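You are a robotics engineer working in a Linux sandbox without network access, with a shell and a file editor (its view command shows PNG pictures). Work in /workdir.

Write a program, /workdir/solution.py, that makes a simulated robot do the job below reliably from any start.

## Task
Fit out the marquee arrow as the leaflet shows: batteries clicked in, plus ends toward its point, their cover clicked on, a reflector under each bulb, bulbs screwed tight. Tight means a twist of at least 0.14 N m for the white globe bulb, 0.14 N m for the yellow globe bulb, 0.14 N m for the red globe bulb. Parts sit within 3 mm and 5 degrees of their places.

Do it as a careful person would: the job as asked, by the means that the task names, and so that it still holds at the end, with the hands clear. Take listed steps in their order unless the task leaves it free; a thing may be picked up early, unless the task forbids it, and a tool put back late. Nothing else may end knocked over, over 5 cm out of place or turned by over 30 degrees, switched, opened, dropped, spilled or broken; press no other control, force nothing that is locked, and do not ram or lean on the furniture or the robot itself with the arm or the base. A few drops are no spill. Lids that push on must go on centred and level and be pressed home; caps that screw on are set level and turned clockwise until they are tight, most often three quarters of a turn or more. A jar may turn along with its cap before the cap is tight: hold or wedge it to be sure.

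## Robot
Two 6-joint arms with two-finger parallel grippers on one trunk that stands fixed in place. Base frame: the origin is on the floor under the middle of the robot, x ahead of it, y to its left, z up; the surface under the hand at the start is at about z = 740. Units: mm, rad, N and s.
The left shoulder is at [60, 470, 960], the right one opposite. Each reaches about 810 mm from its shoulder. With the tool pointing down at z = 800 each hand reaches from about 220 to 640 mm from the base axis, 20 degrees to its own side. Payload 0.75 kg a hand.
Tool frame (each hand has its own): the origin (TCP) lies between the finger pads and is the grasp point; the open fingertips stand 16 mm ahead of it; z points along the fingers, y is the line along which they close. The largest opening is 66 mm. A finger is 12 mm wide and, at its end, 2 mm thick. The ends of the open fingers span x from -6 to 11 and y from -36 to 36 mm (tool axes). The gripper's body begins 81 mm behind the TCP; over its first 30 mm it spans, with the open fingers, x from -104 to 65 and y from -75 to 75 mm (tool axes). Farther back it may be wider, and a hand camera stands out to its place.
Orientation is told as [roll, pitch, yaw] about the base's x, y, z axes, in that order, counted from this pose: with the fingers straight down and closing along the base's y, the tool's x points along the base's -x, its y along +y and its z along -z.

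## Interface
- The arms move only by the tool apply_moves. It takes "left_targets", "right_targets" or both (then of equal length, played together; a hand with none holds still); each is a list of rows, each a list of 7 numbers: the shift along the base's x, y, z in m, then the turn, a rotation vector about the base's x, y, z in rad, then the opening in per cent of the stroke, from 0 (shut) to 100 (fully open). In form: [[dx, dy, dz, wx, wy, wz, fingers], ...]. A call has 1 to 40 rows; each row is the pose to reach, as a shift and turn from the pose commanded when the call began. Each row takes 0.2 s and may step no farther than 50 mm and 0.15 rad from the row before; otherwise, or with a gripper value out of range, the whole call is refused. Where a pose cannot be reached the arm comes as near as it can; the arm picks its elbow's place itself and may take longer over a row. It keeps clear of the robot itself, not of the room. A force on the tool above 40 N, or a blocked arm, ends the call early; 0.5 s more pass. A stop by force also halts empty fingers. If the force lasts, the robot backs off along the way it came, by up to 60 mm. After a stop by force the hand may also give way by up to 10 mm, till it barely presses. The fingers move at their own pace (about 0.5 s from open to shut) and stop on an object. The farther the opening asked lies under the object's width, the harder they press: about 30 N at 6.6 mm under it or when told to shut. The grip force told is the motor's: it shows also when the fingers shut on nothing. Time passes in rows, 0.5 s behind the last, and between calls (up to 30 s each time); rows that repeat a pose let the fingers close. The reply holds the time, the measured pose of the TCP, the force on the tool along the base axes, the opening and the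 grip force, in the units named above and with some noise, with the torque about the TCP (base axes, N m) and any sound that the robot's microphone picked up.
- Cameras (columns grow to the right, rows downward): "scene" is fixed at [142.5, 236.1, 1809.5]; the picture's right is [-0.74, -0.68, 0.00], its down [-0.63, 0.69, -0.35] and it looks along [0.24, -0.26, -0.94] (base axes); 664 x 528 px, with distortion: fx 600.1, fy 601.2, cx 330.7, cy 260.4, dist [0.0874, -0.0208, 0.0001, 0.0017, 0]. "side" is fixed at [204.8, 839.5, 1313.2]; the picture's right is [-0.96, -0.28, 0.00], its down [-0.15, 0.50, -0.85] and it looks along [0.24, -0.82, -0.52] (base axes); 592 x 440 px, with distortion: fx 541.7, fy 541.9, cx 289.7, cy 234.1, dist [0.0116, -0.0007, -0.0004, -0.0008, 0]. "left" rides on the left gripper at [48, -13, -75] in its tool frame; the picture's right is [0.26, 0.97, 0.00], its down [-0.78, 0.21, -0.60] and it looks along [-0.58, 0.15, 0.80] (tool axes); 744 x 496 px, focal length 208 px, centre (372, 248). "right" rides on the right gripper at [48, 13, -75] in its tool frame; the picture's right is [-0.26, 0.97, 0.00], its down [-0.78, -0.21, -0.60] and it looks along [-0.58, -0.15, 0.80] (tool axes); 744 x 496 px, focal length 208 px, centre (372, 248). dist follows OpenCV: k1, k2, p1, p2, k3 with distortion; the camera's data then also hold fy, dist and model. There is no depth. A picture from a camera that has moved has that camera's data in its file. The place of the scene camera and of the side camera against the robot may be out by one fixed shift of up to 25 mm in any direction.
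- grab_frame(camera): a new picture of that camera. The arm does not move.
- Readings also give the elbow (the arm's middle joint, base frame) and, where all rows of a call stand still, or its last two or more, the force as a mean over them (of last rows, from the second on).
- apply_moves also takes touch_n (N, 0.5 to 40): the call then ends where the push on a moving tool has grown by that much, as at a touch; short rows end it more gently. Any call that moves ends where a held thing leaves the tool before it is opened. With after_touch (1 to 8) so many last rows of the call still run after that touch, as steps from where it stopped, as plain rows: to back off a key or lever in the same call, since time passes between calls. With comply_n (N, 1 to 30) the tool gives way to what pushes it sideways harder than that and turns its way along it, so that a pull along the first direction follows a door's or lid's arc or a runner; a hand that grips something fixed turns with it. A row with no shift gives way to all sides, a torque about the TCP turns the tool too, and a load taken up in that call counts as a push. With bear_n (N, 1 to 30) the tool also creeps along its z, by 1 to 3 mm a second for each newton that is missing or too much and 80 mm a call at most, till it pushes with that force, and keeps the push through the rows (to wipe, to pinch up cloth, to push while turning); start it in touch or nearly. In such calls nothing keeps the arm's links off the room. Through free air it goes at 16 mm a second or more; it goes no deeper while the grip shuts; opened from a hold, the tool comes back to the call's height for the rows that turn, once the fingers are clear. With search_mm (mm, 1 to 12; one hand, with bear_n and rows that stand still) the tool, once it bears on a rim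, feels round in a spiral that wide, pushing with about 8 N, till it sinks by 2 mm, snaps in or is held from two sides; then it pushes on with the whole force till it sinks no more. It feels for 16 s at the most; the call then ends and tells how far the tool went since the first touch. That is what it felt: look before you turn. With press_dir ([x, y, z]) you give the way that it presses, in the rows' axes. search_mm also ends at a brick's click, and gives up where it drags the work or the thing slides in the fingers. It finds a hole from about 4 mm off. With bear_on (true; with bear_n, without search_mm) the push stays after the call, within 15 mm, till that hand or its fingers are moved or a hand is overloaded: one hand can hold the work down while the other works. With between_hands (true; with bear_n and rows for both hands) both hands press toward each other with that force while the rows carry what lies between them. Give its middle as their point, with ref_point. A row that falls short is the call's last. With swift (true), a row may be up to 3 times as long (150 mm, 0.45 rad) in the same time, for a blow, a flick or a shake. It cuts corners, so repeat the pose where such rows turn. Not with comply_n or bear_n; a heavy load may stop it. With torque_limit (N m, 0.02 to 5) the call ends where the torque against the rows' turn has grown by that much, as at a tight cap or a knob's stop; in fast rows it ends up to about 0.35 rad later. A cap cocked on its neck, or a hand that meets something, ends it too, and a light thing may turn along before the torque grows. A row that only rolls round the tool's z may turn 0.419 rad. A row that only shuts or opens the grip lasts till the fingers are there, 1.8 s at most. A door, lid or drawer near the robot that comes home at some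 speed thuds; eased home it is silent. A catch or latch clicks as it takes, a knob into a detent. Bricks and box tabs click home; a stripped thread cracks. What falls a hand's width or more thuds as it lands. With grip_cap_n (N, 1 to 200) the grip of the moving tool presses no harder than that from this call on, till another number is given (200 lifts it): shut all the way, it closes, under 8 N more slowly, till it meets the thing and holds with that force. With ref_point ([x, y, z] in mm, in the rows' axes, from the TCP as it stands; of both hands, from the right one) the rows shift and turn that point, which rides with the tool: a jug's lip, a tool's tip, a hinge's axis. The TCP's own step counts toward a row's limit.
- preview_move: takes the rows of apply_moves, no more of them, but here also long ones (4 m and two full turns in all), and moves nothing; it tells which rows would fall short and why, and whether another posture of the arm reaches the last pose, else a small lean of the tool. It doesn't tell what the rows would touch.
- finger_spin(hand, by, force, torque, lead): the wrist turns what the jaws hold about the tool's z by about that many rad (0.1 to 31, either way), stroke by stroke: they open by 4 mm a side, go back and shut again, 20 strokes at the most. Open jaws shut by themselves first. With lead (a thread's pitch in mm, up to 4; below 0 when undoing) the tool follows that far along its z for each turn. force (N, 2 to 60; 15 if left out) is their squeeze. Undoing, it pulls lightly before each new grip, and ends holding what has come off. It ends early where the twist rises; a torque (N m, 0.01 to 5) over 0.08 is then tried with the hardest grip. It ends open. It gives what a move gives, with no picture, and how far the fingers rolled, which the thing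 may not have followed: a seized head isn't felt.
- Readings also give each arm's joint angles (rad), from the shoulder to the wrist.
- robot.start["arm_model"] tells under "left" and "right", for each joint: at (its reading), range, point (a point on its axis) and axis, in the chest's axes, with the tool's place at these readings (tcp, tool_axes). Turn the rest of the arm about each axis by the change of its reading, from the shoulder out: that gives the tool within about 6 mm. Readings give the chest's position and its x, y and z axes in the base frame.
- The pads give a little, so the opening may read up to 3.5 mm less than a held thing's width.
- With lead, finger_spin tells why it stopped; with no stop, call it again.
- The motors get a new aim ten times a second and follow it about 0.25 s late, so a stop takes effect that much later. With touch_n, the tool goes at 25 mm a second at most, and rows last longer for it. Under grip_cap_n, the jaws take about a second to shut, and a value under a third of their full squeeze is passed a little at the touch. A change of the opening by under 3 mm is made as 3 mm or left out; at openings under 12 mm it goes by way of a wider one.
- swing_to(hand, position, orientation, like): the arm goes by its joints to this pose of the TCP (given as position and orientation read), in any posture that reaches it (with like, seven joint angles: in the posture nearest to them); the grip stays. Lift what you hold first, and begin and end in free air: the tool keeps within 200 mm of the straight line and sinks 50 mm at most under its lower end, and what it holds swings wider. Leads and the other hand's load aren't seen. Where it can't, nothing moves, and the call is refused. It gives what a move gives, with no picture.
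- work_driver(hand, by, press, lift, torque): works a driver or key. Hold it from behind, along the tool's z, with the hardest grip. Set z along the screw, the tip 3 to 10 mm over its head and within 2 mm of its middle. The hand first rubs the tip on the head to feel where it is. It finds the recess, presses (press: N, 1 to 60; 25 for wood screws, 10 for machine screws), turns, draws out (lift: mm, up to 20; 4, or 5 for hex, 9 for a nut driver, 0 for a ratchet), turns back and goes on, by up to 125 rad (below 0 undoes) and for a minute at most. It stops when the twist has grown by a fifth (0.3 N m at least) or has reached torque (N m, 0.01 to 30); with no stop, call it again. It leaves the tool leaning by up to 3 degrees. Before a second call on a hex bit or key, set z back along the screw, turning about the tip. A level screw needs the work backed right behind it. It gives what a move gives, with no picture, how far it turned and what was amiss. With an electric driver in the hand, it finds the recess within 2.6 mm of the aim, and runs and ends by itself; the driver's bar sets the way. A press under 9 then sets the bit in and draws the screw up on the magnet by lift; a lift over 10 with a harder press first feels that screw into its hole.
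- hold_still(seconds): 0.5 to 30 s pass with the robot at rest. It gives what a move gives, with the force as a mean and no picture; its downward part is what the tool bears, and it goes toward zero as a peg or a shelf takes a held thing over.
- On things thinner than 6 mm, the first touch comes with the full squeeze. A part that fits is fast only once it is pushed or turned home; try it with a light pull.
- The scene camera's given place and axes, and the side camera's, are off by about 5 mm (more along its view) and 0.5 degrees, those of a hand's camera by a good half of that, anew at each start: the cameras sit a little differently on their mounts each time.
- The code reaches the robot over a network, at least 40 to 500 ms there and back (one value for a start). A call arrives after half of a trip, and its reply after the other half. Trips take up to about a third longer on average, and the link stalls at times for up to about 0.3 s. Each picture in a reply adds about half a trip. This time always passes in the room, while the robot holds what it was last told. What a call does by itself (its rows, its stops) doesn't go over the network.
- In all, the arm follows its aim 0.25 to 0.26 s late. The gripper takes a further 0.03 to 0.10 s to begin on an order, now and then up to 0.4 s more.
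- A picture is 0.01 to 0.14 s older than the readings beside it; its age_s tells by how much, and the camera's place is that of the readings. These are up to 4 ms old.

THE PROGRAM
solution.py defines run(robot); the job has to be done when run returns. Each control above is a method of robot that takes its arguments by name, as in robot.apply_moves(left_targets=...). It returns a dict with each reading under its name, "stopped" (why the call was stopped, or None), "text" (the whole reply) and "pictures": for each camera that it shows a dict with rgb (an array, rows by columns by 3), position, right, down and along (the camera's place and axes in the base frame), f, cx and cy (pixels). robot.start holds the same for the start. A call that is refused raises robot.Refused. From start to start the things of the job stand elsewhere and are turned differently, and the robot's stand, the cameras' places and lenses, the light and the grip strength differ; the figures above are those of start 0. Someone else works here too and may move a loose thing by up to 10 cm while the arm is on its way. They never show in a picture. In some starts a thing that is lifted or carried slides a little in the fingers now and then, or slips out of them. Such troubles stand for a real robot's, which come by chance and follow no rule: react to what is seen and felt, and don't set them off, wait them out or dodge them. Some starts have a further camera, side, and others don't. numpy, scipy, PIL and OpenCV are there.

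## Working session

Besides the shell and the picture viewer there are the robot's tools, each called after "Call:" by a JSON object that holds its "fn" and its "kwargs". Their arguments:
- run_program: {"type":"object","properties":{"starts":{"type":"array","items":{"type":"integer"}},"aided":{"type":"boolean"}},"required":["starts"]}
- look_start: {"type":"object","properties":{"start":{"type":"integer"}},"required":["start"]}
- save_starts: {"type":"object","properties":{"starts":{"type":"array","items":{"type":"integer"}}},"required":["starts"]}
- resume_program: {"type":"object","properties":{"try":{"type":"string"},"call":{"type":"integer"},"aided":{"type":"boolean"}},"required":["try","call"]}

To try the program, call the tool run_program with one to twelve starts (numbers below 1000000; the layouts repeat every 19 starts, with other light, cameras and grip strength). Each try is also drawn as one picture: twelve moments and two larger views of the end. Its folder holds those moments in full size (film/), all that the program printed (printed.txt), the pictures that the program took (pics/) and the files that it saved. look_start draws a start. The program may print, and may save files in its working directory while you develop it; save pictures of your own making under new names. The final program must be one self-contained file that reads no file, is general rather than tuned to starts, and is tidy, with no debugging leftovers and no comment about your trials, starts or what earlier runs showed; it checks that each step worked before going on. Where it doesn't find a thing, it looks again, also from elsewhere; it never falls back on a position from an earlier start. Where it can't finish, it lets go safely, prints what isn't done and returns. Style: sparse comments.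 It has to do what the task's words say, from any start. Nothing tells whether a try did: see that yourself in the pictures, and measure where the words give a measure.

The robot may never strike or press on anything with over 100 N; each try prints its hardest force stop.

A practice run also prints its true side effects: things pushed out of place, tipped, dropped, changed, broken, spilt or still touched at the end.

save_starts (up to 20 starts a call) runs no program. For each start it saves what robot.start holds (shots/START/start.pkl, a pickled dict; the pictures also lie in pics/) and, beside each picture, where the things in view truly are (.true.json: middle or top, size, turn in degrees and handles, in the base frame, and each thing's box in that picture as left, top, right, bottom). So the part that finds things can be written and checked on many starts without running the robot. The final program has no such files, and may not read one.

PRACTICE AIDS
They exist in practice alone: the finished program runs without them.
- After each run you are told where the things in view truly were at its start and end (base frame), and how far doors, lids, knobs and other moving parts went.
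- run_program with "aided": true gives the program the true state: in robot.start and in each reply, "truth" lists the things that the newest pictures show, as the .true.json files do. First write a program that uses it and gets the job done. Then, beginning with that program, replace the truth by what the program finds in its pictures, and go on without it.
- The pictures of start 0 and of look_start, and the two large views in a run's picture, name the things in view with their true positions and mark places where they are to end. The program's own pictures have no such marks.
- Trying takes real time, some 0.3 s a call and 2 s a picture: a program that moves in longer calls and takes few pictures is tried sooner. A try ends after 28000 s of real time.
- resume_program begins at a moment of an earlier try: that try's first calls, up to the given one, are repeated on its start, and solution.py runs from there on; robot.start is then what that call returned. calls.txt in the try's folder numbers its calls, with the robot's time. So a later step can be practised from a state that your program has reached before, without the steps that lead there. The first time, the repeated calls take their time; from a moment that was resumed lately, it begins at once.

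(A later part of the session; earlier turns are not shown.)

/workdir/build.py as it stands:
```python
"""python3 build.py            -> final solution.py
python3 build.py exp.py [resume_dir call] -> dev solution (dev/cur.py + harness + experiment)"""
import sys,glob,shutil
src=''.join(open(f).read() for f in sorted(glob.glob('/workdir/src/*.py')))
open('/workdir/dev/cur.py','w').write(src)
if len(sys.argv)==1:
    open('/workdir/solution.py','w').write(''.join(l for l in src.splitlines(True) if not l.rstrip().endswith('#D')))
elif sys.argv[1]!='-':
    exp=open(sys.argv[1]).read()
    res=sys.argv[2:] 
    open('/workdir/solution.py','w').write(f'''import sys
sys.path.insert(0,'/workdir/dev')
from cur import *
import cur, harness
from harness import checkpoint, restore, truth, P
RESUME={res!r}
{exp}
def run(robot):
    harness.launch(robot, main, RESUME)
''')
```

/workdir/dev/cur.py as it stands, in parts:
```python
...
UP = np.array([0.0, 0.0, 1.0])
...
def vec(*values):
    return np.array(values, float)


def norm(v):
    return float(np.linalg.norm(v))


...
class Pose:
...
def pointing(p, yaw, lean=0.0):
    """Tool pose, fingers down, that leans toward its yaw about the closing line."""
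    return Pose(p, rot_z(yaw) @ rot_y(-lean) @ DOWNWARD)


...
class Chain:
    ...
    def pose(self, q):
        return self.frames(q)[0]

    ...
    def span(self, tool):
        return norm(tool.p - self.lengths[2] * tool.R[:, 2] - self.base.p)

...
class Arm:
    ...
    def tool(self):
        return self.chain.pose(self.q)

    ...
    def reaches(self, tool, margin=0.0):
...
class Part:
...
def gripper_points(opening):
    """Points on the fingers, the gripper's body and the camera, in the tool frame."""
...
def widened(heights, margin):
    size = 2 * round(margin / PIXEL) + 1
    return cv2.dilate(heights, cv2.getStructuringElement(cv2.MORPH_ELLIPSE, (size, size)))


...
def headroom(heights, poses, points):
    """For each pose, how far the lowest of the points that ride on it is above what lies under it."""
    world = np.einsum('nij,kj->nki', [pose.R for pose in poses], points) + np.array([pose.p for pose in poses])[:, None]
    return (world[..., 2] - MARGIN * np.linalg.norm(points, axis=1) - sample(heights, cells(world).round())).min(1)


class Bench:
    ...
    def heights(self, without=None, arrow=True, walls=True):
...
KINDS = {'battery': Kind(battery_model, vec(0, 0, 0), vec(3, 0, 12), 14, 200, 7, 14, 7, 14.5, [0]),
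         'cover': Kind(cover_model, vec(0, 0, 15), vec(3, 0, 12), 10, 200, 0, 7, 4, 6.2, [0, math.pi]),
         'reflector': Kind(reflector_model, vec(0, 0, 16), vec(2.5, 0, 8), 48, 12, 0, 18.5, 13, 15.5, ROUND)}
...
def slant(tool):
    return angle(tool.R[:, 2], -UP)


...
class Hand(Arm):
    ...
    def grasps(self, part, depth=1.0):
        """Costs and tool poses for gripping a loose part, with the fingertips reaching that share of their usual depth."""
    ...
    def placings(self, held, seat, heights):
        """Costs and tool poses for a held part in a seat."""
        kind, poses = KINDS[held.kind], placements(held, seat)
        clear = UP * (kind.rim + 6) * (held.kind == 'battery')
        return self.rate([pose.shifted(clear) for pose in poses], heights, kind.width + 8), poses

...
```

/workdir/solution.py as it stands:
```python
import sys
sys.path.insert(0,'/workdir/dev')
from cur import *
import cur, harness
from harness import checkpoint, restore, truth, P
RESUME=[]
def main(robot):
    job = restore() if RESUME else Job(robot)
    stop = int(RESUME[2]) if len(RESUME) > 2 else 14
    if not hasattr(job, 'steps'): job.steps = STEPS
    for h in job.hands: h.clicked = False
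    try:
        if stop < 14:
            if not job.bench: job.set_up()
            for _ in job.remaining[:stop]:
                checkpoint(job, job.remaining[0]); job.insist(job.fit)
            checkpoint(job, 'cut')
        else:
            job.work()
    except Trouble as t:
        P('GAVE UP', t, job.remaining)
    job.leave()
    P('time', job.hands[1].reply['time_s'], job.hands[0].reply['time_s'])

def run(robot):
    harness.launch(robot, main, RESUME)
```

Call:
{"fn": "run_program", "kwargs": {"starts": [98,99,100,101,102,103,104,105,106,107,108,109], "aided": true}}

```text
start 98: the program ran to its end; ended at 1269 s after 765 calls; force stops 0; side effects: none; picture: runs/043_start98/film.png
truly, at the start (base frame, mm): red marquee arrow middle [463.0, -20.0, 752.0], turned -90.0 degrees; silver reflector middle [440.0, 422.0, 752.0], turned 80.0 degrees; silver reflector middle [426.0, 345.0, 752.0], turned 80.0 degrees; silver reflector middle [413.0, 268.0, 752.0], turned 80.0 degrees; silver reflector middle [527.0, 370.0, 752.0], turned 80.0 degrees; silver reflector middle [513.0, 287.0, 752.0], turned 80.0 degrees; green battery middle [355.0, 429.0, 751.0], turned -100.0 degrees; green battery middle [343.0, 360.0, 751.0], turned 80.0 degrees; green battery middle [330.0, 291.0, 751.0], turned -100.0 degrees; battery cover middle [350.0, -353.0, 754.0], turned -89.0 degrees; white globe bulb middle [437.0, -392.0, 775.0], turned 91.0 degrees; white globe bulb middle [649.0, -269.0, 755.0], turned -109.0 degrees; yellow globe bulb middle [528.0, -424.0, 775.0], turned 91.0 degrees; yellow globe bulb middle [436.0, -312.0, 775.0], turned 91.0 degrees; red globe bulb middle [526.0, -350.0, 775.0], turned 91.0 degrees;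 reflector tray middle [451.0, 341.0, 746.0], turned -100.0 degrees
truly, at the end (base frame, mm): red marquee arrow middle [443.0, -18.0, 752.0], turned -89.0 degrees; silver reflector middle [441.0, 50.0, 753.0], turned -100.0 degrees; silver reflector middle [443.0, -21.0, 753.0], turned -36.0 degrees; silver reflector middle [489.0, -73.0, 753.0], turned -111.0 degrees; silver reflector middle [399.0, -75.0, 753.0], turned -26.0 degrees; silver reflector middle [445.0, -130.0, 753.0], turned 72.0 degrees; green battery middle [441.0, 120.0, 756.0], turned -89.0 degrees; green battery middle [459.0, 120.0, 756.0], turned -90.0 degrees; green battery middle [423.0, 120.0, 756.0], turned -90.0 degrees; battery cover middle [441.0, 120.0, 769.0], turned 91.0 degrees; white globe bulb middle [443.0, -20.0, 781.0], turned -99.0 degrees; white globe bulb middle [442.0, 50.0, 781.0], turned -60.0 degrees; yellow globe bulb middle [489.0, -73.0, 781.0], turned -107.0 degrees; yellow globe bulb middle [399.0, -75.0, 781.0], turned -118.0 degrees; red globe bulb middle [445.0, -130.0, 781.0], turned -107.0 degrees; bulb tray middle [434.0, -352.0, 749.0], turned -89.0 degrees

start 99: the program ran to its end; ended at 1598 s after 791 calls; force stops 0; side effects: none; picture: runs/043_start99/film.png
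truly, at the start (base frame, mm): red marquee arrow middle [413.0, -20.0, 752.0], turned -90.0 degrees; silver reflector middle [366.0, 392.0, 752.0], turned 90.0 degrees; silver reflector middle [365.0, 314.0, 752.0], turned 90.0 degrees; silver reflector middle [365.0, 236.0, 752.0], turned 90.0 degrees; silver reflector middle [498.0, 343.0, 752.0], turned -150.0 degrees; silver reflector middle [460.0, 271.0, 752.0], turned 90.0 degrees; green battery middle [281.0, 384.0, 751.0], turned -90.0 degrees; green battery middle [280.0, 314.0, 751.0], turned 90.0 degrees; green battery middle [280.0, 244.0, 751.0], turned -90.0 degrees; battery cover middle [317.0, -327.0, 754.0], turned -80.0 degrees; white globe bulb middle [388.0, -395.0, 775.0], turned 90.0 degrees; white globe bulb middle [550.0, -263.0, 755.0], turned 94.0 degrees; yellow globe bulb middle [478.0, -429.0, 775.0], turned 90.0 degrees; yellow globe bulb middle [388.0, -315.0, 775.0], turned 90.0 degrees; red globe bulb middle [627.0, -331.0, 762.0], turned 160.0 degrees; bulb tray middle [388.0, -355.0, 749.0], turned -90.0 degrees
truly, at the end (base frame, mm): red marquee arrow middle [393.0, -30.0, 752.0], turned -98.0 degrees; silver reflector middle [403.0, 36.0, 753.0], turned 51.0 degrees; silver reflector middle [392.0, -33.0, 753.0], turned -11.0 degrees; silver reflector middle [429.0, -92.0, 753.0], turned -98.0 degrees; silver reflector middle [376.0, -141.0, 753.0], turned 141.0 degrees; silver reflector middle [339.0, -78.0, 753.0], turned -30.0 degrees; green battery middle [413.0, 106.0, 756.0], turned -98.0 degrees; green battery middle [431.0, 104.0, 756.0], turned -99.0 degrees; green battery middle [395.0, 109.0, 756.0], turned -99.0 degrees; battery cover middle [413.0, 106.0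, 769.0], turned -99.0 degrees; white globe bulb middle [403.0, 37.0, 781.0], turned -28.0 degrees; white globe bulb middle [392.0, -32.0, 781.0], turned 42.0 degrees; yellow globe bulb middle [429.0, -92.0, 781.0], turned -38.0 degrees; yellow globe bulb middle [340.0, -79.0, 781.0], turned -38.0 degrees; red globe bulb middle [376.0, -141.0, 781.0], turned 172.0 degrees; bulb tray middle [387.0, -357.0, 749.0], turned -90.0 degrees

start 100: the program ran to its end; ended at 1386 s after 852 calls; force stops 0; side effects: none; picture: runs/043_start100/film.png
truly, at the start (base frame, mm): red marquee arrow middle [418.0, -21.0, 752.0], turned -89.0 degrees; silver reflector middle [363.0, 393.0, 752.0], turned 90.0 degrees; silver reflector middle [363.0, 315.0, 752.0], turned 90.0 degrees; silver reflector middle [363.0, 237.0, 752.0], turned 90.0 degrees; silver reflector middle [497.0, 364.0, 752.0], turned -142.0 degrees; silver reflector middle [491.0, 253.0, 752.0], turned -152.0 degrees; green battery middle [278.0, 385.0, 751.0], turned -90.0 degrees; green battery middle [278.0, 315.0, 751.0], turned 90.0 degrees; green battery middle [278.0, 245.0, 751.0], turned -90.0 degrees; battery cover middle [338.0, -360.0, 754.0], turned -87.0 degrees; white globe bulb middle [427.0, -395.0, 775.0], turned 93.0 degrees; white globe bulb middle [345.0, -291.0, 759.0], turned -74.0 degrees; yellow globe bulb middle [519.0, -423.0, 775.0], turned 93.0 degrees; yellow globe bulb middle [422.0, -315.0, 775.0], turned 93.0 degrees; red globe bulb middle [514.0, -350.0, 775.0], turned 93.0 degrees; bulb tray middle [425.0, -355.0, 749.0], turned -87.0 degrees
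truly, at the end (base frame, mm): red marquee arrow middle [389.0, -22.0, 752.0], turned -87.0 degrees; silver reflector middle [386.0, 47.0, 753.0], turned 53.0 degrees; silver reflector middle [389.0, -24.0, 753.0], turned 11.0 degrees; silver reflector middle [436.0, -76.0, 753.0], turned 99.0 degrees; silver reflector middle [347.0, -81.0, 753.0], turned 139.0 degrees; silver reflector middle [394.0, -133.0, 753.0], turned 150.0 degrees; green battery middle [383.0, 116.0, 756.0], turned -88.0 degrees; green battery middle [401.0, 117.0, 756.0], turned -89.0 degrees; green battery middle [365.0, 115.0, 756.0], turned -88.0 degrees; battery cover middle [383.0, 116.0, 769.0], turned 93.0 degrees; white globe bulb middle [386.0, 46.0, 781.0], turned -44.0 degrees; white globe bulb middle [389.0, -24.0, 781.0], turned -25.0 degrees; yellow globe bulb middle [437.0, -76.0, 781.0], turned -54.0 degrees; yellow globe bulb middle [347.0, -80.0, 781.0], turned -75.0 degrees; red globe bulb middle [394.0, -134.0, 781.0], turned -70.0 degrees; orange t-shirt middle [547.0, -640.0, 775.0], its own corners (two of the hem, then the upper outer ends) [[466.0, -635.0, 742.0], [542.0, -617.0, 741.0], [563.0, -738.0, 741.0], [486.0, -567.0, 743.0]], the middle of its top edge [639.0, -693.0, 742.0], 17% lying open

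start 101: the program ran to its end; ended at 1567 s after 854 calls; force stops 0; side effects: none; picture: runs/043_start101/film.png
truly, at the start (base frame, mm): red marquee arrow middle [514.0, 31.0, 752.0], turned -92.0 degrees; silver reflector middle [410.0, 490.0, 752.0], turned 96.0 degrees; silver reflector middle [417.0, 412.0, 752.0], turned 96.0 degrees; silver reflector middle [425.0, 335.0, 752.0], turned 96.0 degrees; silver reflector middle [508.0, 463.0, 752.0], turned 96.0 degrees; silver reflector middle [516.0, 380.0, 752.0], turned 96.0 degrees; green battery middle [326.0, 474.0, 751.0], turned -84.0 degrees; green battery middle [333.0, 404.0, 751.0], turned 96.0 degrees; green battery middle [340.0, 334.0, 751.0], turned -84.0 degrees; battery cover middle [366.0, -306.0, 754.0], turned -92.0 degrees; white globe bulb middle [451.0, -349.0, 775.0], turned 88.0 degrees; white globe bulb middle [622.0, -233.0, 766.0], turned -10.0 degrees; yellow globe bulb middle [539.0, -386.0, 775.0], turned 88.0 degrees; yellow globe bulb middle [454.0, -269.0, 775.0], turned 88.0 degrees; red globe bulb middle [487.0, -204.0, 776.0], turned 74.0 degrees; bulb tray middle [452.0, -309.0, 749.0], turned -92.0 degrees
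truly, at the end (base frame, mm): red marquee arrow middle [489.0, 22.0, 752.0], turned -99.0 degrees; silver reflector middle [501.0, 89.0, 753.0], turned 65.0 degrees; silver reflector middle [488.0, 20.0, 753.0], turned 146.0 degrees; silver reflector middle [524.0, -40.0, 753.0], turned -114.0 degrees; silver reflector middle [435.0, -26.0, 753.0], turned 157.0 degrees; silver reflector middle [471.0, -89.0, 753.0], turned 98.0 degrees; green battery middle [511.0, 158.0, 756.0], turned -100.0 degrees; green battery middle [528.0, 156.0, 756.0], turned -100.0 degrees; green battery middle [493.0, 161.0, 756.0], turned -98.0 degrees; battery cover middle [511.0, 158.0, 769.0], turned -99.0 degrees; white globe bulb middle [489.0, 20.0, 781.0], turned 18.0 degrees; white globe bulb middle [500.0, 89.0, 781.0], turned -60.0 degrees; yellow globe bulb middle [525.0, -40.0, 781.0], turned 38.0 degrees; yellow globe bulb middle [436.0, -26.0, 781.0], turned 28.0 degrees; red globe bulb middle [472.0, -89.0, 781.0], turned 6.0 degrees; reflector tray middle [442.0, 415.0, 746.0], turned -84.0 degrees

start 102: the program ran to its end; ended at 1358 s after 790 calls; force stops 0; side effects: none; picture: runs/043_start102/film.png
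truly, at the start (base frame, mm): red marquee arrow middle [431.0, 21.0, 752.0], turned -88.0 degrees; silver reflector middle [370.0, 454.0, 752.0], turned 88.0 degrees; silver reflector middle [368.0, 376.0, 752.0], turned 88.0 degrees; silver reflector middle [366.0, 298.0, 752.0], turned 88.0 degrees; silver reflector middle [498.0, 404.0, 752.0], turned 165.0 degrees; silver reflector middle [465.0, 320.0, 752.0], turned -173.0 degrees; green battery middle [285.0, 448.0, 751.0], turned -92.0 degrees; green battery middle [283.0, 378.0, 751.0], turned 88.0 degrees; green battery middle [281.0, 308.0, 751.0], turned -92.0 degrees; battery cover middle [285.0, -270.0, 754.0], turned 168.0 degrees; white globe bulb middle [383.0, -345.0, 775.0], turned 90.0 degrees; white globe bulb middle [648.0, -305.0, 755.0], turned 91.0 degrees; yellow globe bulb middle [473.0, -379.0, 775.0], turned 90.0 degrees; yellow globe bulb middle [383.0, -265.0, 775.0], turned 90.0 degrees; red globe bulb middle [555.0, -215.0, 755.0], turned 69.0 degrees; bulb tray middle [383.0, -305.0, 749.0], turned -90.0 degrees
truly, at the end (base frame, mm): red marquee arrow middle [399.0, 14.0, 752.0], turned -75.0 degrees; silver reflector middle [381.0, 81.0, 753.0], turned -77.0 degrees; silver reflector middle [399.0, 13.0, 753.0], turned -7.0 degrees; silver reflector middle [456.0, -28.0, 753.0], turned 103.0 degrees; silver reflector middle [427.0, -94.0, 753.0], turned 60.0 degrees; silver reflector middle [369.0, -51.0, 753.0], turned 91.0 degrees; green battery middle [364.0, 148.0, 756.0], turned -76.0 degrees; green battery middle [382.0, 153.0, 757.0], turned -77.0 degrees; green battery middle [347.0, 144.0, 756.0], turned -75.0 degrees; battery cover middle [364.0, 148.0, 769.0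], turned -75.0 degrees; white globe bulb middle [399.0, 13.0, 781.0], turned -95.0 degrees; white globe bulb middle [382.0, 80.0, 781.0], turned -80.0 degrees; yellow globe bulb middle [457.0, -28.0, 781.0], turned -95.0 degrees; yellow globe bulb middle [369.0, -51.0, 781.0], turned -105.0 degrees; red globe bulb middle [427.0, -94.0, 781.0], turned 158.0 degrees; reflector tray middle [393.0, 376.0, 746.0], turned -92.0 degrees

start 103: the program ran to its end; ended at 1357 s after 777 calls; force stops 0; side effects: none; picture: runs/043_start103/film.png
truly, at the start (base frame, mm): red marquee arrow middle [448.0, -83.0, 752.0], turned -166.0 degrees; silver reflector middle [419.0, 329.0, 752.0], turned 94.0 degrees; silver reflector middle [425.0, 251.0, 752.0], turned 94.0 degrees; silver reflector middle [430.0, 173.0, 752.0], turned 94.0 degrees; silver reflector middle [548.0, 322.0, 752.0], turned -94.0 degrees; silver reflector middle [564.0, 199.0, 752.0], turned -61.0 degrees; green battery middle [335.0, 315.0, 751.0], turned -86.0 degrees; green battery middle [340.0, 245.0, 751.0], turned 94.0 degrees; green battery middle [345.0, 176.0, 751.0], turned -86.0 degrees; battery cover middle [375.0, -371.0, 754.0], turned 37.0 degrees; white globe bulb middle [461.0, -449.0, 775.0], turned 97.0 degrees; white globe bulb middle [537.0, -325.0, 775.0], turned 97.0 degrees; yellow globe bulb middle [554.0, -472.0, 775.0], turned 97.0 degrees; yellow globe bulb middle [451.0, -369.0, 775.0], turned 97.0 degrees; red globe bulb middle [625.0, -283.0, 755.0], turned -1.0 degrees; reflector tray middle [450.0, 253.0, 746.0], turned -86.0 degrees
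truly, at the end (base frame, mm): red marquee arrow middle [433.0, -86.0, 752.0], turned -175.0 degrees; silver reflector middle [500.0, -81.0, 753.0], turned 18.0 degrees; silver reflector middle [431.0, -86.0, 753.0], turned -1.0 degrees; silver reflector middle [380.0, -136.0, 753.0], turned 98.0 degrees; silver reflector middle [374.0, -46.0, 753.0], turned -109.0 degrees; silver reflector middle [321.0, -94.0, 753.0], turned -95.0 degrees; green battery middle [570.0, -75.0, 756.0], turned -176.0 degrees; green battery middle [572.0, -93.0, 756.0], turned -176.0 degrees; green battery middle [569.0, -57.0, 756.0], turned -176.0 degrees; battery cover middle [570.0, -75.0, 769.0], turned 5.0 degrees; white globe bulb middle [431.0, -86.0, 781.0], turned -58.0 degrees; white globe bulb middle [500.0, -80.0, 781.0], turned -75.0 degrees; yellow globe bulb middle [380.0, -135.0, 781.0], turned -40.0 degrees; yellow globe bulb middle [373.0, -45.0, 781.0], turned -58.0 degrees; red globe bulb middle [321.0, -95.0, 781.0], turned -143.0 degrees; bulb tray middle [454.0, -409.0, 749.0], turned -83.0 degrees

start 104: the program ran to its end; ended at 1432 s after 740 calls; force stops 0; side effects: none; picture: runs/043_start104/film.png
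truly, at the start (base frame, mm): red marquee arrow middle [532.0, -72.0, 752.0], turned 87.0 degrees; silver reflector middle [475.0, 347.0, 752.0], turned 88.0 degrees; silver reflector middle [472.0, 269.0, 752.0], turned 88.0 degrees; silver reflector middle [470.0, 191.0, 752.0], turned 88.0 degrees; silver reflector middle [569.0, 308.0, 752.0], turned 88.0 degrees; silver reflector middle [588.0, 201.0, 752.0], turned -137.0 degrees; green battery middle [390.0, 341.0, 751.0], turned -92.0 degrees; green battery middle [387.0, 271.0, 751.0], turned 88.0 degrees; green battery middle [385.0, 201.0, 751.0], turned -92.0 degrees; battery cover middle [411.0, -401.0, 754.0], turned -91.0 degrees; white globe bulb middle [497.0, -442.0, 775.0], turned 89.0 degrees; white globe bulb middle [651.0, -500.0, 755.0], turned 166.0 degrees; yellow globe bulb middle [586.0, -478.0, 775.0], turned 89.0 degrees; yellow globe bulb middle [498.0, -362.0, 775.0], turned 89.0 degrees; red globe bulb middle [588.0, -404.0, 775.0], turned 89.0 degrees; bulb tray middle [498.0, -402.0, 749.0], turned -91.0 degrees
truly, at the end (base frame, mm): red marquee arrow middle [514.0, -68.0, 752.0], turned 92.0 degrees; silver reflector middle [517.0, -137.0, 753.0], turned -161.0 degrees; silver reflector middle [513.0, -66.0, 753.0], turned 138.0 degrees; silver reflector middle [468.0, -13.0, 753.0], turned -12.0 degrees; silver reflector middle [558.0, -10.0, 753.0], turned -1.0 degrees; silver reflector middle [511.0, 44.0, 753.0], turned 74.0 degrees; green battery middle [519.0, -206.0, 756.0], turned 91.0 degrees; green battery middle [501.0, -207.0, 756.0], turned 91.0 degrees; green battery middle [537.0, -205.0, 756.0], turned 92.0 degrees; battery cover middle [519.0, -206.0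, 769.0], turned -88.0 degrees; white globe bulb middle [517.0, -136.0, 781.0], turned -110.0 degrees; white globe bulb middle [514.0, -66.0, 781.0], turned -39.0 degrees; yellow globe bulb middle [468.0, -13.0, 781.0], turned -96.0 degrees; yellow globe bulb middle [558.0, -11.0, 781.0], turned -106.0 degrees; red globe bulb middle [511.0, 44.0, 781.0], turned -90.0 degrees; bulb tray middle [495.0, -402.0, 749.0], turned -91.0 degrees

start 105: the program ran to its end; ended at 1601 s after 886 calls; force stops 0; side effects: none; picture: runs/043_start105/film.png
truly, at the start (base frame, mm): red marquee arrow middle [575.0, 42.0, 752.0], turned -91.0 degrees; silver reflector middle [513.0, 443.0, 752.0], turned 90.0 degrees; silver reflector middle [513.0, 365.0, 752.0], turned 90.0 degrees; silver reflector middle [513.0, 287.0, 752.0], turned 90.0 degrees; silver reflector middle [608.0, 407.0, 752.0], turned 90.0 degrees; silver reflector middle [608.0, 323.0, 752.0], turned 90.0 degrees; green battery middle [428.0, 435.0, 751.0], turned -90.0 degrees; green battery middle [428.0, 365.0, 751.0], turned 90.0 degrees; green battery middle [428.0, 295.0, 751.0], turned -90.0 degrees; battery cover middle [463.0, -307.0, 754.0], turned -90.0 degrees; white globe bulb middle [538.0, -345.0, 775.0], turned 90.0 degrees; white globe bulb middle [523.0, -164.0, 766.0], turned 90.0 degrees; yellow globe bulb middle [628.0, -379.0, 775.0], turned 90.0 degrees; yellow globe bulb middle [538.0, -265.0, 775.0], turned 90.0 degrees; red globe bulb middle [628.0, -305.0, 775.0], turned 90.0 degrees; bulb tray middle [538.0, -305.0, 749.0], turned -90.0 degrees
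truly, at the end (base frame, mm): red marquee arrow middle [553.0, 21.0, 752.0], turned -90.0 degrees; silver reflector middle [553.0, 89.0, 753.0], turned 37.0 degrees; silver reflector middle [554.0, 19.0, 753.0], turned -44.0 degrees; silver reflector middle [599.0, -35.0, 753.0], turned 139.0 degrees; silver reflector middle [509.0, -36.0, 753.0], turned -9.0 degrees; silver reflector middle [555.0, -92.0, 753.0], turned 97.0 degrees; green battery middle [553.0, 159.0, 756.0], turned -90.0 degrees; green battery middle [571.0, 159.0, 757.0], turned -90.0 degrees; green battery middle [535.0, 159.0, 757.0], turned -91.0 degrees; battery cover middle [553.0, 159.0, 769.0], turned 90.0 degrees; white globe bulb middle [553.0, 89.0, 781.0], turned -129.0 degrees; white globe bulb middle [553.0, 19.0, 781.0], turned -30.0 degrees; yellow globe bulb middle [599.0, -34.0, 781.0], turned -39.0 degrees; yellow globe bulb middle [509.0, -35.0, 781.0], turned -40.0 degrees; red globe bulb middle [554.0, -91.0, 781.0], turned -50.0 degrees; reflector tray middle [537.0, 365.0, 746.0], turned -90.0 degrees

start 106: the program ran to its end; ended at 1761 s after 847 calls; force stops 0; side effects: none; picture: runs/043_start106/film.png
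truly, at the start (base frame, mm): red marquee arrow middle [492.0, 47.0, 752.0], turned 180.0 degrees; silver reflector middle [472.0, 416.0, 752.0], turned 92.0 degrees; silver reflector middle [476.0, 339.0, 752.0], turned 92.0 degrees; silver reflector middle [479.0, 261.0, 752.0], turned 92.0 degrees; silver reflector middle [569.0, 384.0, 752.0], turned 92.0 degrees; silver reflector middle [611.0, 280.0, 752.0], turned 36.0 degrees; green battery middle [388.0, 405.0, 751.0], turned -88.0 degrees; green battery middle [391.0, 335.0, 751.0], turned 92.0 degrees; green battery middle [394.0, 265.0, 751.0], turned -88.0 degrees; battery cover middle [403.0, -309.0, 754.0], turned -89.0 degrees; white globe bulb middle [491.0, -347.0, 775.0], turned 91.0 degrees; white globe bulb middle [464.0, -154.0, 755.0], turned -100.0 degrees; yellow globe bulb middle [582.0, -380.0, 775.0], turned 91.0 degrees; yellow globe bulb middle [489.0, -267.0, 775.0], turned 91.0 degrees; red globe bulb middle [425.0, -224.0, 759.0], turned -8.0 degrees; bulb tray middle [490.0, -307.0, 749.0], turned -89.0 degrees
truly, at the end (base frame, mm): red marquee arrow middle [485.0, 34.0, 752.0], turned 178.0 degrees; silver reflector middle [553.0, 30.0, 753.0], turned 160.0 degrees; silver reflector middle [483.0, 33.0, 753.0], turned 113.0 degrees; silver reflector middle [428.0, -9.0, 753.0], turned 2.0 degrees; silver reflector middle [430.0, 80.0, 753.0], turned 60.0 degrees; silver reflector middle [374.0, 37.0, 753.0], turned -14.0 degrees; green battery middle [623.0, 28.0, 756.0], turned 178.0 degrees; green battery middle [622.0, 10.0, 756.0], turned 177.0 degrees; green battery middle [624.0, 46.0, 756.0], turned 178.0 degrees; battery cover middle [623.0, 28.0, 769.0], turned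 -2.0 degrees; white globe bulb middle [553.0, 31.0, 781.0], turned 156.0 degrees; white globe bulb middle [483.0, 34.0, 781.0], turned 13.0 degrees; yellow globe bulb middle [427.0, -9.0, 781.0], turned -51.0 degrees; yellow globe bulb middle [431.0, 81.0, 781.0], turned -61.0 degrees; red globe bulb middle [373.0, 38.0, 781.0], turned -35.0 degrees; reflector tray middle [501.0, 340.0, 746.0], turned -88.0 degrees

start 107: the program ran to its end; ended at 1538 s after 1010 calls; force stops 0; side effects: none; picture: runs/043_start107/film.png
truly, at the start (base frame, mm): red marquee arrow middle [462.0, 35.0, 752.0], turned -94.0 degrees; silver reflector middle [421.0, 476.0, 752.0], turned 89.0 degrees; silver reflector middle [419.0, 398.0, 752.0], turned 89.0 degrees; silver reflector middle [418.0, 320.0, 752.0], turned 89.0 degrees; silver reflector middle [515.0, 439.0, 752.0], turned 89.0 degrees; silver reflector middle [514.0, 355.0, 752.0], turned 89.0 degrees; green battery middle [335.0, 469.0, 751.0], turned -91.0 degrees; green battery middle [334.0, 399.0, 751.0], turned 89.0 degrees; green battery middle [333.0, 329.0, 751.0], turned -91.0 degrees; battery cover middle [351.0, -305.0, 754.0], turned -90.0 degrees; white globe bulb middle [438.0, -345.0, 775.0], turned 90.0 degrees; white globe bulb middle [636.0, -259.0, 755.0], turned 15.0 degrees; yellow globe bulb middle [528.0, -379.0, 775.0], turned 90.0 degrees; yellow globe bulb middle [438.0, -265.0, 775.0], turned 90.0 degrees; red globe bulb middle [528.0, -305.0, 775.0], turned 90.0 degrees; reflector tray middle [444.0, 398.0, 746.0], turned -91.0 degrees
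truly, at the end (base frame, mm): red marquee arrow middle [450.0, 16.0, 752.0], turned -101.0 degrees; silver reflector middle [462.0, 82.0, 753.0], turned 49.0 degrees; silver reflector middle [449.0, 13.0, 753.0], turned 158.0 degrees; silver reflector middle [484.0, -47.0, 753.0], turned -101.0 degrees; silver reflector middle [396.0, -30.0, 753.0], turned 139.0 degrees; silver reflector middle [429.0, -94.0, 753.0], turned -170.0 degrees; green battery middle [476.0, 151.0, 756.0], turned -100.0 degrees; green battery middle [494.0, 148.0, 756.0], turned -102.0 degrees; green battery middle [458.0, 155.0, 756.0], turned -102.0 degrees; battery cover middle [476.0, 151.0, 769.0], turned -101.0 degrees; white globe bulb middle [450.0, 14.0, 781.0], turned 20.0 degrees; white globe bulb middle [463.0, 83.0, 781.0], turned 42.0 degrees; yellow globe bulb middle [484.0, -48.0, 781.0], turned 30.0 degrees; yellow globe bulb middle [396.0, -31.0, 781.0], turned 20.0 degrees; red globe bulb middle [429.0, -94.0, 781.0], turned 40.0 degrees; reflector tray middle [444.0, 398.0, 746.0], turned -91.0 degrees
Trying again: the bulb is not in its socket
Trying again: the white bulb is in its seat already

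start 108: the program ran to its end; ended at 1482 s after 1169 calls; force stops 0; side effects: none; picture: runs/043_start108/film.png
truly, at the start (base frame, mm): red marquee arrow middle [527.0, -133.0, 752.0], turned -90.0 degrees; silver reflector middle [471.0, 300.0, 752.0], turned 90.0 degrees; silver reflector middle [471.0, 222.0, 752.0], turned 90.0 degrees; silver reflector middle [472.0, 144.0, 752.0], turned 90.0 degrees; silver reflector middle [566.0, 264.0, 752.0], turned 90.0 degrees; silver reflector middle [604.0, 181.0, 752.0], turned -35.0 degrees; green battery middle [386.0, 292.0, 751.0], turned -90.0 degrees; green battery middle [386.0, 222.0, 751.0], turned 90.0 degrees; green battery middle [387.0, 152.0, 751.0], turned -90.0 degrees; battery cover middle [399.0, -459.0, 754.0], turned -91.0 degrees; white globe bulb middle [485.0, -500.0, 775.0], turned 89.0 degrees; white globe bulb middle [681.0, -369.0, 755.0], turned 163.0 degrees; yellow globe bulb middle [575.0, -535.0, 775.0], turned 89.0 degrees; yellow globe bulb middle [486.0, -420.0, 775.0], turned 89.0 degrees; red globe bulb middle [576.0, -461.0, 775.0], turned 89.0 degrees; bulb tray middle [486.0, -460.0, 749.0], turned -91.0 degrees
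truly, at the end (base frame, mm): red marquee arrow middle [423.0, -97.0, 752.0], turned 145.0 degrees; silver reflector middle [479.0, -135.0, 753.0], turned -32.0 degrees; silver reflector middle [420.0, -95.0, 753.0], turned -15.0 degrees; silver reflector middle [512.0, 163.0, 752.0], turned -156.0 degrees; silver reflector middle [578.0, 272.0, 752.0], turned 100.0 degrees; silver reflector middle [606.0, 184.0, 752.0], turned -35.0 degrees; green battery middle [536.0, -175.0, 756.0], turned 145.0 degrees; green battery middle [526.0, -190.0, 756.0], turned 145.0 degrees; green battery middle [547.0, -160.0, 757.0], turned 145.0 degrees; battery cover middle [536.0, -175.0, 769.0], turned -35.0 degrees; white globe bulb middle [485.0, -500.0, 775.0], turned 89.0 degrees; white globe bulb middle [681.0, -369.0, 755.0], turned 163.0 degrees; yellow globe bulb middle [575.0, -535.0, 775.0], turned 89.0 degrees; yellow globe bulb middle [486.0, -420.0, 775.0], turned 89.0 degrees; red globe bulb middle [576.0, -461.0, 775.0], turned 89.0 degrees; bulb tray middle [486.0, -460.0, 749.0], turned -91.0 degrees
Trying again: the reflector cannot be taken the right way round
Trying again: the reflector cannot be taken the right way round
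Trying again: the reflector cannot be taken the right way round
Trying again: the reflector cannot be taken the right way round
Trying again: the reflector cannot be taken the right way round
Trying again: the reflector cannot be taken the right way round
Trying again: the reflector cannot be taken the right way round
Trying again: the reflector cannot be taken the right way round
Trying again: the reflector cannot be taken the right way round

start 109: the program ran to its end; ended at 1492 s after 933 calls; force stops 0; side effects: none; picture: runs/043_start109/film.png
truly, at the start (base frame, mm): red marquee arrow middle [454.0, -16.0, 752.0], turned -169.0 degrees; silver reflector middle [427.0, 423.0, 752.0], turned 84.0 degrees; silver reflector middle [418.0, 346.0, 752.0], turned 84.0 degrees; silver reflector middle [410.0, 268.0, 752.0], turned 84.0 degrees; silver reflector middle [546.0, 371.0, 752.0], turned 170.0 degrees; silver reflector middle [508.0, 294.0, 752.0], turned 84.0 degrees; green battery middle [342.0, 425.0, 751.0], turned -96.0 degrees; green battery middle [334.0, 355.0, 751.0], turned 84.0 degrees; green battery middle [326.0, 286.0, 751.0], turned -96.0 degrees; battery cover middle [353.0, -252.0, 754.0], turned 49.0 degrees; white globe bulb middle [449.0, -348.0, 775.0], turned 94.0 degrees; white globe bulb middle [532.0, -229.0, 775.0], turned 94.0 degrees; yellow globe bulb middle [541.0, -377.0, 775.0], turned 94.0 degrees; yellow globe bulb middle [444.0, -269.0, 775.0], turned 94.0 degrees; red globe bulb middle [601.0, -189.0, 755.0], turned 79.0 degrees; bulb tray middle [447.0, -309.0, 749.0], turned -86.0 degrees
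truly, at the end (base frame, mm): red marquee arrow middle [434.0, -17.0, 752.0], turned -174.0 degrees; silver reflector middle [501.0, -11.0, 753.0], turned 116.0 degrees; silver reflector middle [431.0, -17.0, 753.0], turned 78.0 degrees; silver reflector middle [381.0, -67.0, 753.0], turned 41.0 degrees; silver reflector middle [321.0, -28.0, 753.0], turned 116.0 degrees; silver reflector middle [373.0, 22.0, 753.0], turned 80.0 degrees; green battery middle [571.0, -3.0, 756.0], turned -174.0 degrees; green battery middle [573.0, -21.0, 756.0], turned -174.0 degrees; green battery middle [569.0, 15.0, 756.0], turned -175.0 degrees; battery cover middle [571.0, -3.0, 769.0], turned 6.0 degrees; white globe bulb middle [432.0, -17.0, 781.0], turned -41.0 degrees; white globe bulb middle [501.0, -10.0, 781.0], turned -61.0 degrees; yellow globe bulb middle [382.0, -67.0, 781.0], turned -31.0 degrees; yellow globe bulb middle [373.0, 23.0, 781.0], turned -41.0 degrees; red globe bulb middle [322.0, -28.0, 781.0], turned 31.0 degrees; reflector tray middle [442.0, 343.0, 746.0], turned -96.0 degrees
Trying again: the battery cannot be put in as it is held
```

```bash
cd /workdir && W=190 ./trc 043_start108 | awk '/checkpoint \(.reflector., 2/{f=1} f' | head -70
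```

```text
[324] checkpoint ('reflector', 2)
[326] scene arrow [409.49 -38.49 -2.6] 0.921 False had [409.55 -38.74 -2.59] TRUE [409, -34, 752] y-148 t0
[326] trays [0.01 -0.24 0.] [-0.07 0.02 0.]
[326] listed white bulb [480. -505. 784.] 0.996 TRUE [485, -500, 775] y89 t0
[326] listed white bulb [679. -384. 758.] 0.97 TRUE [681, -369, 755] y163 t69
[326] listed yellow bulb [482. -426. 784.] 0.957 TRUE [486, -420, 775] y89 t0
[326] listed reflector [476. 141. 744.] 0.877 TRUE [474, 147, 752] y91 t0
[326] listed yellow bulb [569. -540. 784.] 0.8 TRUE [575, -535, 775] y89 t0
[326] listed reflector [570. 260. 744.] 0.787 TRUE [568, 268, 752] y91 t0
[326] listed reflector [607. 176. 744.] 0.781 TRUE [606, 184, 752] y-35 t0
[326] listed red bulb [571. -466. 784.] 0.777 TRUE [576, -461, 775] y89 t0
[326] route [[409.49, -38.49, -2.6], [439.49, -88.49, -3.64], [429.49, -98.49, -3.77]]
[326] pull right (array([-7.8 , 45.55, 25.]), 2.0000888986069337e-06) 23 23
[328] arrow [0.57 -0.23 -0.1 -0.53 -0.75 -0.65] 0.785 150
[333] pinch 2.9 [-0.25 -0.41 0.86] TRUE [409, -35, 752] y-148 t0
[334] raise 6 2.57 [1.1 1.6 -11.7]
[335] slid 6 [-4.67 -1.88 4.02 -0.01 0.01 0.01] [7.7 6.9 -11.1] [-0.07 0.29 0.22] 2.9
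[341] scene arrow [422.53 -101.24 2.53] 0.919 False had [424.08 -100.48 2.52] TRUE [423, -97, 752] y145 t0
[341] trays [0.08 -0.02 0.] [-0.01 -0.06 0.]
[341] listed white bulb [480. -505. 784.] 0.996 TRUE [485, -500, 775] y89 t0
[341] listed white bulb [679. -384. 758.] 0.97 TRUE [681, -369, 755] y163 t69
[341] listed yellow bulb [482. -426. 784.] 0.912 TRUE [486, -420, 775] y89 t0
[341] listed reflector [476. 141. 744.] 0.87 TRUE [474, 147, 752] y91 t0
[341] listed yellow bulb [568. -540. 784.] 0.813 TRUE [575, -535, 775] y89 t0
[341] listed reflector [570. 260. 744.] 0.797 TRUE [568, 268, 752] y91 t0
[341] listed red bulb [571. -466. 784.] 0.776 TRUE [576, -461, 775] y89 t0
[341] listed reflector [607. 176. 744.] 0.771 TRUE [606, 184, 752] y-35 t0
[343] inspect reflector [476.73 142.06 744.67] [0. -0. 1.] from [0.74 0.68 0.62] 0.981 53 TRUE [474, 147, 752] y91 t0
[343] grasp [477.99 139.79 768.66] slant 0.00463 axis in hand [0. -0. -1.] False 48 62
[346] near [0.21 -0.03 -0.01] 0.981 53
[349] settled [-0.45 1.09 -0.54]
[350] gripped 47.5 9.3 [-0.25 0.98 -0.04]
[352] held [1.47 0.01 24.44] [0.01 0. -1.] moved [0.09 0.34 0.48 3.41 -3.46 -0.02] 0.891 41
[352] put down [479.26 155.25 768.6] 2e-06 [-0.01 0.01 1.] 12 0
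[359] inspect reflector [478.63 156.09 744.51] [0.01 -0. 1.] from [0.63 0.09 0.36] 1 54 TRUE [476, 161, 752] y121 t0
[359] grasp [480.99 154.8 768.49] slant 0.00794 axis in hand [0. -0. -1.] False 48 62
[362] near [0.06 0.01 -0.14] 1 54
[363] settled [-0.59 -0.17 -1.44]
[364] gripped 47.5 9.7 [0.61 0.02 -1.33]
[366] held [2.82 -0.07 22.64] [0.01 0. -1.] moved [-0.18 0.34 -0.03 -0.38 -4.59 -0.08] 0.978 45
[366] put down [484.48 154.65 766.72] 2e-06 [-0. 0.01 1.] 11 0
[373] inspect reflector [482.67 156.81 744.14] [0.01 -0. 1.] from [0.67 0.81 0.06] 0.981 53 TRUE [480, 162, 752] y121 t0
[373] grasp [484.99 155.52 768.13] slant 0.00657 axis in hand [0. -0. -1.] False 48 62
[376] near [0.18 0.18 0.45] 0.981 53
[378] settled [-0.47 0.07 0.14]
[379] gripped 47.5 9.7 [0.13 -0.83 1.97]
[381] held [3.47 -0. 25.15] [0.01 0. -1.] moved [0.4 -0.65 -0.81 2.17 -6.77 -0.09] 0.935 43
[381] put down [489.01 154.26 769.23] 2e-06 [-0. 0. 1.] 13 0
[388] inspect reflector [486.67 157.1 744.31] [0. -0. 1.] from [0.67 1.1 0.23] 1 54 TRUE [484, 162, 752] y121 t0
[388] grasp [488.9 155.85 768.3] slant 0.00236 axis in hand [0. -0. -1.] False 48 62
[391] near [0.15 -0.38 -0.05] 1 54
[394] settled [0.55 -0.42 1.21]
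[395] gripped 47.5 9.9 [-0.86 -0.52 0.69]
[397] held [3.19 -0.07 24.89] [0. 0.01 -1.] moved [1.13 -0.91 0.2 3.04 -5.23 -0.04] 0.978 45
[397] put down [490.8 154.47 768.95] 2e-06 [0. 0.01 1.] 11 0
[404] inspect reflector [487.09 156.58 744.67] [0.01 0. 1.] from [-0.91 0.58 0.61] 0.981 53 TRUE [485, 162, 752] y121 t0
[404] grasp [489.48 155.36 768.65] slant 0.00934 axis in hand [-0. -0. -1.] False 48 62
[407] near [0.43 0.09 -0.14] 0.944 51
[408] settled [-0.28 0.73 -0.41]
[409] gripped 47.5 9.3 [-1.38 1.73 -2.14]
[411] held [0.84 0.01 22.18] [0.01 -0. -1.] moved [0.49 0.84 0.33 1.13 -4.9 -0.05] 0.956 43
[411] put down [490.72 155.57 766.32] 2e-06 [-0.01 0. 1.] 13 0
[416] TROUBLE the reflector cannot be taken the right way round
[416] checkpoint trouble
[419] scene arrow [422.52 -101.24 2.53] 0.929 False had [422.53 -101.24 2.53] TRUE [423, -97, 752] y145 t0
[419] trays [-0.32 0.46 -0.] [0.03 0.01 -0.]
[419] listed white bulb [480. -505. 784.] 0.995 TRUE [485, -500, 775] y89 t0
[419] listed yellow bulb [482. -426. 784.] 0.971 TRUE [486, -420, 775] y89 t0
[419] listed white bulb [679. -384. 758.] 0.969 TRUE [681, -369, 755] y163 t69
[419] listed yellow bulb [568. -540. 784.] 0.842 TRUE [575, -535, 775] y89 t0
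```

```bash
cd /workdir && W=190 ./tt 043_start107 22 8; W=190 ./tt 043_start109 24 4
```

```text
[869] held [1.08 0.43 3.4] [-0.69 -0.29 -0.67] moved [0.11 0.38 -0.01 10.57 -29.92 -6.48] 0.8 32
[869] arrow [-0.51 0.1 -0.18 -1.73 -0.48 0.71] 0.807 96
[871] peck 0 [-0.35 -0.82 12.57] [-4.6 -2.1 7.2]
[876] peck 1 [-0.23 -1.4 12.49] [-7.1 -4.2 7.8]
[881] peck 2 [-0.85 -0.4 12.16] [-3.7 -2.5 8.]
[883] held [1.03 0.48 2.98] [-0.65 -0.3 -0.7] moved [-0.05 0.05 -0.42 2.21 -52.59 4.01] 0.846 33
[883] arrow [0.73 0.12 0.14 -2.07 -1.09 0.05] 0.811 90
[887] peck 3 [0.31 0.35 8.81] [-6. -1.7 3.4]
[888] turn 0.84 0.0606 [0.79 -0.26 -0.75] [6.2 3.6 -0.3] [0.05 0.09 0.06] 35.5
[890] held [1.02 0.55 2.56] [-0.66 -0.3 -0.69] moved [-0. 0.07 -0.42 -0.6 10.57 -0.78] 0.658 25
[890] pulled 5 [-0.12 -0.63 -0.51] [-1.4 -2.53 8.8] [5.8 5.3 -8.3]
[897] arrow [-0.58 -1.91 0.13 -1.12 -2.38 -14.98] 0.78 135
[897] regrip [-0.54 0. 8.63] 0.972 35 TRUE [456, -105, 790] y-96 t0
[904] turn 5.74 5.74 [-0.87 -2.4 -2.98] [-8.6 -9.7 7.4] [0.11 -0.06 0.12] 36.9
[910] arrow [-0.97 -1.24 -0.21 -1.17 -2.41 -18.46] 0.793 142
[910] regrip [-0.23 -0.05 6.15] 1 33 TRUE [455, -108, 787] y-64 t0
[916] turn 5.74 5.74 [-1.63 -1.57 -4.11] [-7.4 -8.3 4.7] [-0.09 -0.05 0.14] 37
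[922] arrow [-1.8 -0.33 -0.37 -1.06 -2.24 -20.34] 0.782 133
[922] regrip [-0.27 -0.03 3.34] 1 33 TRUE [453, -109, 784] y-32 t0
[927] turn 5.74 5.74 [-1.09 -2.52 -3.2] [4.8 3. 0.] [-0.16 0.05 0.14] 37.2
[933] arrow [3.77 -0.41 3.18 0.82 -5.86 -24.12] 0.735 122
[933] regrip [-1.76 0. 0.24] 0.485 16 TRUE [452, -113, 782] y-1 t0
[933] TROUBLE the bulb is not in its socket
[937] scene arrow [395.89 -85.2 2.86] 0.972 False had [399.89 -84.7 2.86] TRUE [387, -93, 752] y163 t0
[937] trays [-0.13 0.03 0.] [-0.73 -5.26 0.03]
[938] scene arrow [395.88 -85.27 2.86] 0.972 False had [395.89 -85.2 2.86] TRUE [387, -93, 752] y163 t0
[938] trays [-0.19 -0.01 -0.] [-0.1 -0.5 0.]
[942] globe [460.92 -104.48 790.62] from [-5.12 -29.97 32.19] 1 36 TRUE [452, -113, 782] y-1 t0
[942] axis [0.32 0.54 0.78] 39 3.09
[944] globe [460.66 -105.02 790.77] from [-0.27 -0.54 0.16] 1 36 TRUE [452, -113, 782] y-1 t0
[944] axis [0.03 0.65 0.76] 40.3 6.44
[946] globe [459.94 -105.29 790.8] from [-0.99 -0.81 0.18] 1 36 TRUE [452, -113, 782] y-1 t0
[946] axis [-0.13 0.04 0.99] 8.01 6.21
[948] globe [460.54 -105.16 791.05] from [-0.38 -0.68 0.43] 1 36 TRUE [452, -113, 782] y-1 t0
[948] axis [-0.41 -0.48 0.78] 38.8 6.87
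[948] TROUBLE the white bulb is in its seat already
[951] scene arrow [396. -85.2 2.86] 0.991 False had [395.88 -85.27 2.86] TRUE [387, -93, 752] y163 t0
[951] trays [0.33 -0.05 -0.] [-0.03 -0.14 -0.]
[956] arrow [-0.57 -1.04 -0.15 -1.52 -2.31 -1.67] 0.789 135
[956] regrip [-0.28 -0.05 0.58] 0.917 33 TRUE [452, -113, 782] y-1 t0
[961] stopped: stopped in row 8 (right hand): the torque grew by the amount asked
[961] turn 5.74 0.819 [-0.21 0.23 -0.34] [-0.5 0.9 -0.4] [-0.17 0.02 -0.33] 38.4
[976] tighten [-0.2 0.2 0.24 0.21 0.24 0.21 0.2 0.23 0.23 0.18 0.26 0.34 0.41] 0.1 -1.87
[980] arrow [0.25 0.65 -0.3 -0.69 -1.52 1.05] 0.788 130
[232] press 8 [-0.22 1.25 9.38] [-2.4 3.8 4.9] False
[234] held [3.62 -0.45 6.43] [1. -0.01 0.09] moved [0. 0.02 0.01 0.03 1.74 -0.31] 0.828 24
[234] lying -0.129 9.72 [2.49 -0.85 9.72]
[240] held [3.92 -0.42 6.76] [1. -0.02 0.09] moved [0.3 0.03 0.33 0.24 -0.98 -2.71] 0.759 22
[240] arrow [-0.69 -0.64 0.3 0.35 0.38 0.01] 0.888 79
[242] held [3.67 -0.4 6.66] [0.99 -0.01 0.1] moved [-0.25 0.01 -0.11 -0.72 -15.6 6.44] 0.793 23
[242] arrow [0.28 0.14 0.3 -0.1 0.41 -0.16] 0.859 73
[246] peck 2 [-0.28 -0.26 12.12] [-5.3 3.8 7.5]
[247] press 4 [-0.05 0.51 12.02] [-0.9 0.3 2.2] False
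[248] press 8 [-0.15 0.8 11.62] [-2.6 1.1 5.5] False
[250] held [1.87 0.13 8.59] [0.94 0.01 0.35] moved [-1.8 0.54 1.93 -4.96 -248.8 21.17] 0.7 21
[250] lying -0.251 8.63 [-2. -1. 8.63]
[254] press 4 [-0.06 0.66 9.11] [-0.7 0.8 1.1] False
[255] press 8 [0.04 0.65 8.72] [-5.8 2.6 5.3] False
[257] held [1.78 -0.01 8.19] [0.91 0.02 0.4] moved [-0.09 -0.14 -0.4 -1.91 -63.63 4.62] 0.6 18
[257] lying -0.31 6.71 [-1.11 -0.29 6.71]
[261] press 4 [0.55 1.21 8.02] [-0.7 1.3 0.9] False
[262] press 8 [0.35 1.1 7.12] [-2.3 0.8 4.9] False
[264] held [1.83 0.06 7.69] [0.89 0.02 0.46] moved [0.05 0.07 -0.5 -1.69 -62.31 3.99] 0.567 17
[264] lying -0.371 5.7 [-0.31 -1. 5.7]
[268] press 4 [1.74 0.86 7.12] [2.8 -2.3 2.6] False
[269] press 8 [1.75 1.06 7.14] [8.1 -5.8 6.2] False
[271] held [1.9 0.01 7.33] [0.88 0.02 0.47] moved [0.08 -0.05 -0.36 -1.35 -16.23 2.69] 0.567 17
[271] lying -0.384 5.98 [-0.33 -0.28 5.98]
[275] TROUBLE the battery cannot be put in as it is held
[276] put down [343.85 384.96 762.59] 0.3 [-0.94 0.28 -0.19] 1 -3
[283] scene arrow [362.28 27.91 -2.56] 0.946 False had [362.12 27.67 -2.56] TRUE [363, 32, 752] y-146 t0
[283] trays [-0.91 0.14 0.] [-0.02 0.17 0.]
[285] inspect battery [339.08 386.72 749.56] [-0.97 0.25 0.02] from [-2.23 1.08 -1.42] 0.98 48 TRUE [336, 391, 751] y166 t0
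```

```bash
cd /workdir && python3 build.py - && cat > tmp/t1.py <<'EOF'
from t_ver import *
J=ck('043_start108',416);B=J.bench;h=J.hands[0]
seat=B.arrow*B.seat('reflector',2);print(seat.p,norm((seat.p-h.chain.base.p)[:2]),h.chain.base.p,h.chain.lengths)
H_=B.heights()
for lean in (0,0.15,0.3,0.45,0.58,-0.3,-0.45):
    R=pointing(UP,0,lean).R;tool=Pose(vec(0,0,16)-R@KINDS['reflector'].pad,R);held=Part('reflector',tool.inv)
    costs,poses=h.placings(held,seat,H_)
    print(lean,'span',min(h.chain.span(p) for p in poses).__round__(1),'reach',sum(h.reaches(p,3) for p in poses),'ok',np.isfinite(costs).sum(),[round(float(headroom(widened(H_,2),[p],gripper_points(56))[0]),1) for p in poses if h.reaches(p,3)])
part=[p for p in B.loose if p.kind=='reflector']
for p in part: print(p.pose.p,sorted(set(round(slant(t),2) for c,t in h.grasps(p))))
EOF
./py tmp/t1.py
```

```text
[ 350.7  -105.61  745.3 ] 644.7102410606138 [ 59.64 469.66 960.87] [306.01 299.96 199.98]
0 span 642.3 reach 0 ok 0 []
0.15 span 616.2 reach 0 ok 0 []
0.3 span 585.7 reach 2 ok 0 [-9.3, -9.3]
0.45 span 556.7 reach 9 ok 0 [-0.7, -4.9, -4.9, -7.4, -9.9, -9.9, -6.7, -6.7, -2.7]
0.58 span 533.5 reach 10 ok 2 [4.2, -4.0, -7.4, -7.4, -10.2, -7.4, -7.4, -3.8, -3.8, 0.4]
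-0.3 span 580.9 reach 3 ok 0 [-5.7, -7.3, -5.6]
-0.45 span 552.2 reach 8 ok 0 [-6.5, -2.8, -0.6, -4.6, -4.6, -7.0, -6.5, -6.5]
[570.14 260.15 744.01] [0.0, 0.15, 0.3, 0.45]
[606.93 175.92 744.02] [0.3, 0.45]
[490.   156.   744.14] [0.01, 0.14, 0.15, 0.16, 0.29, 0.3, 0.31, 0.44, 0.45, 0.46]
```

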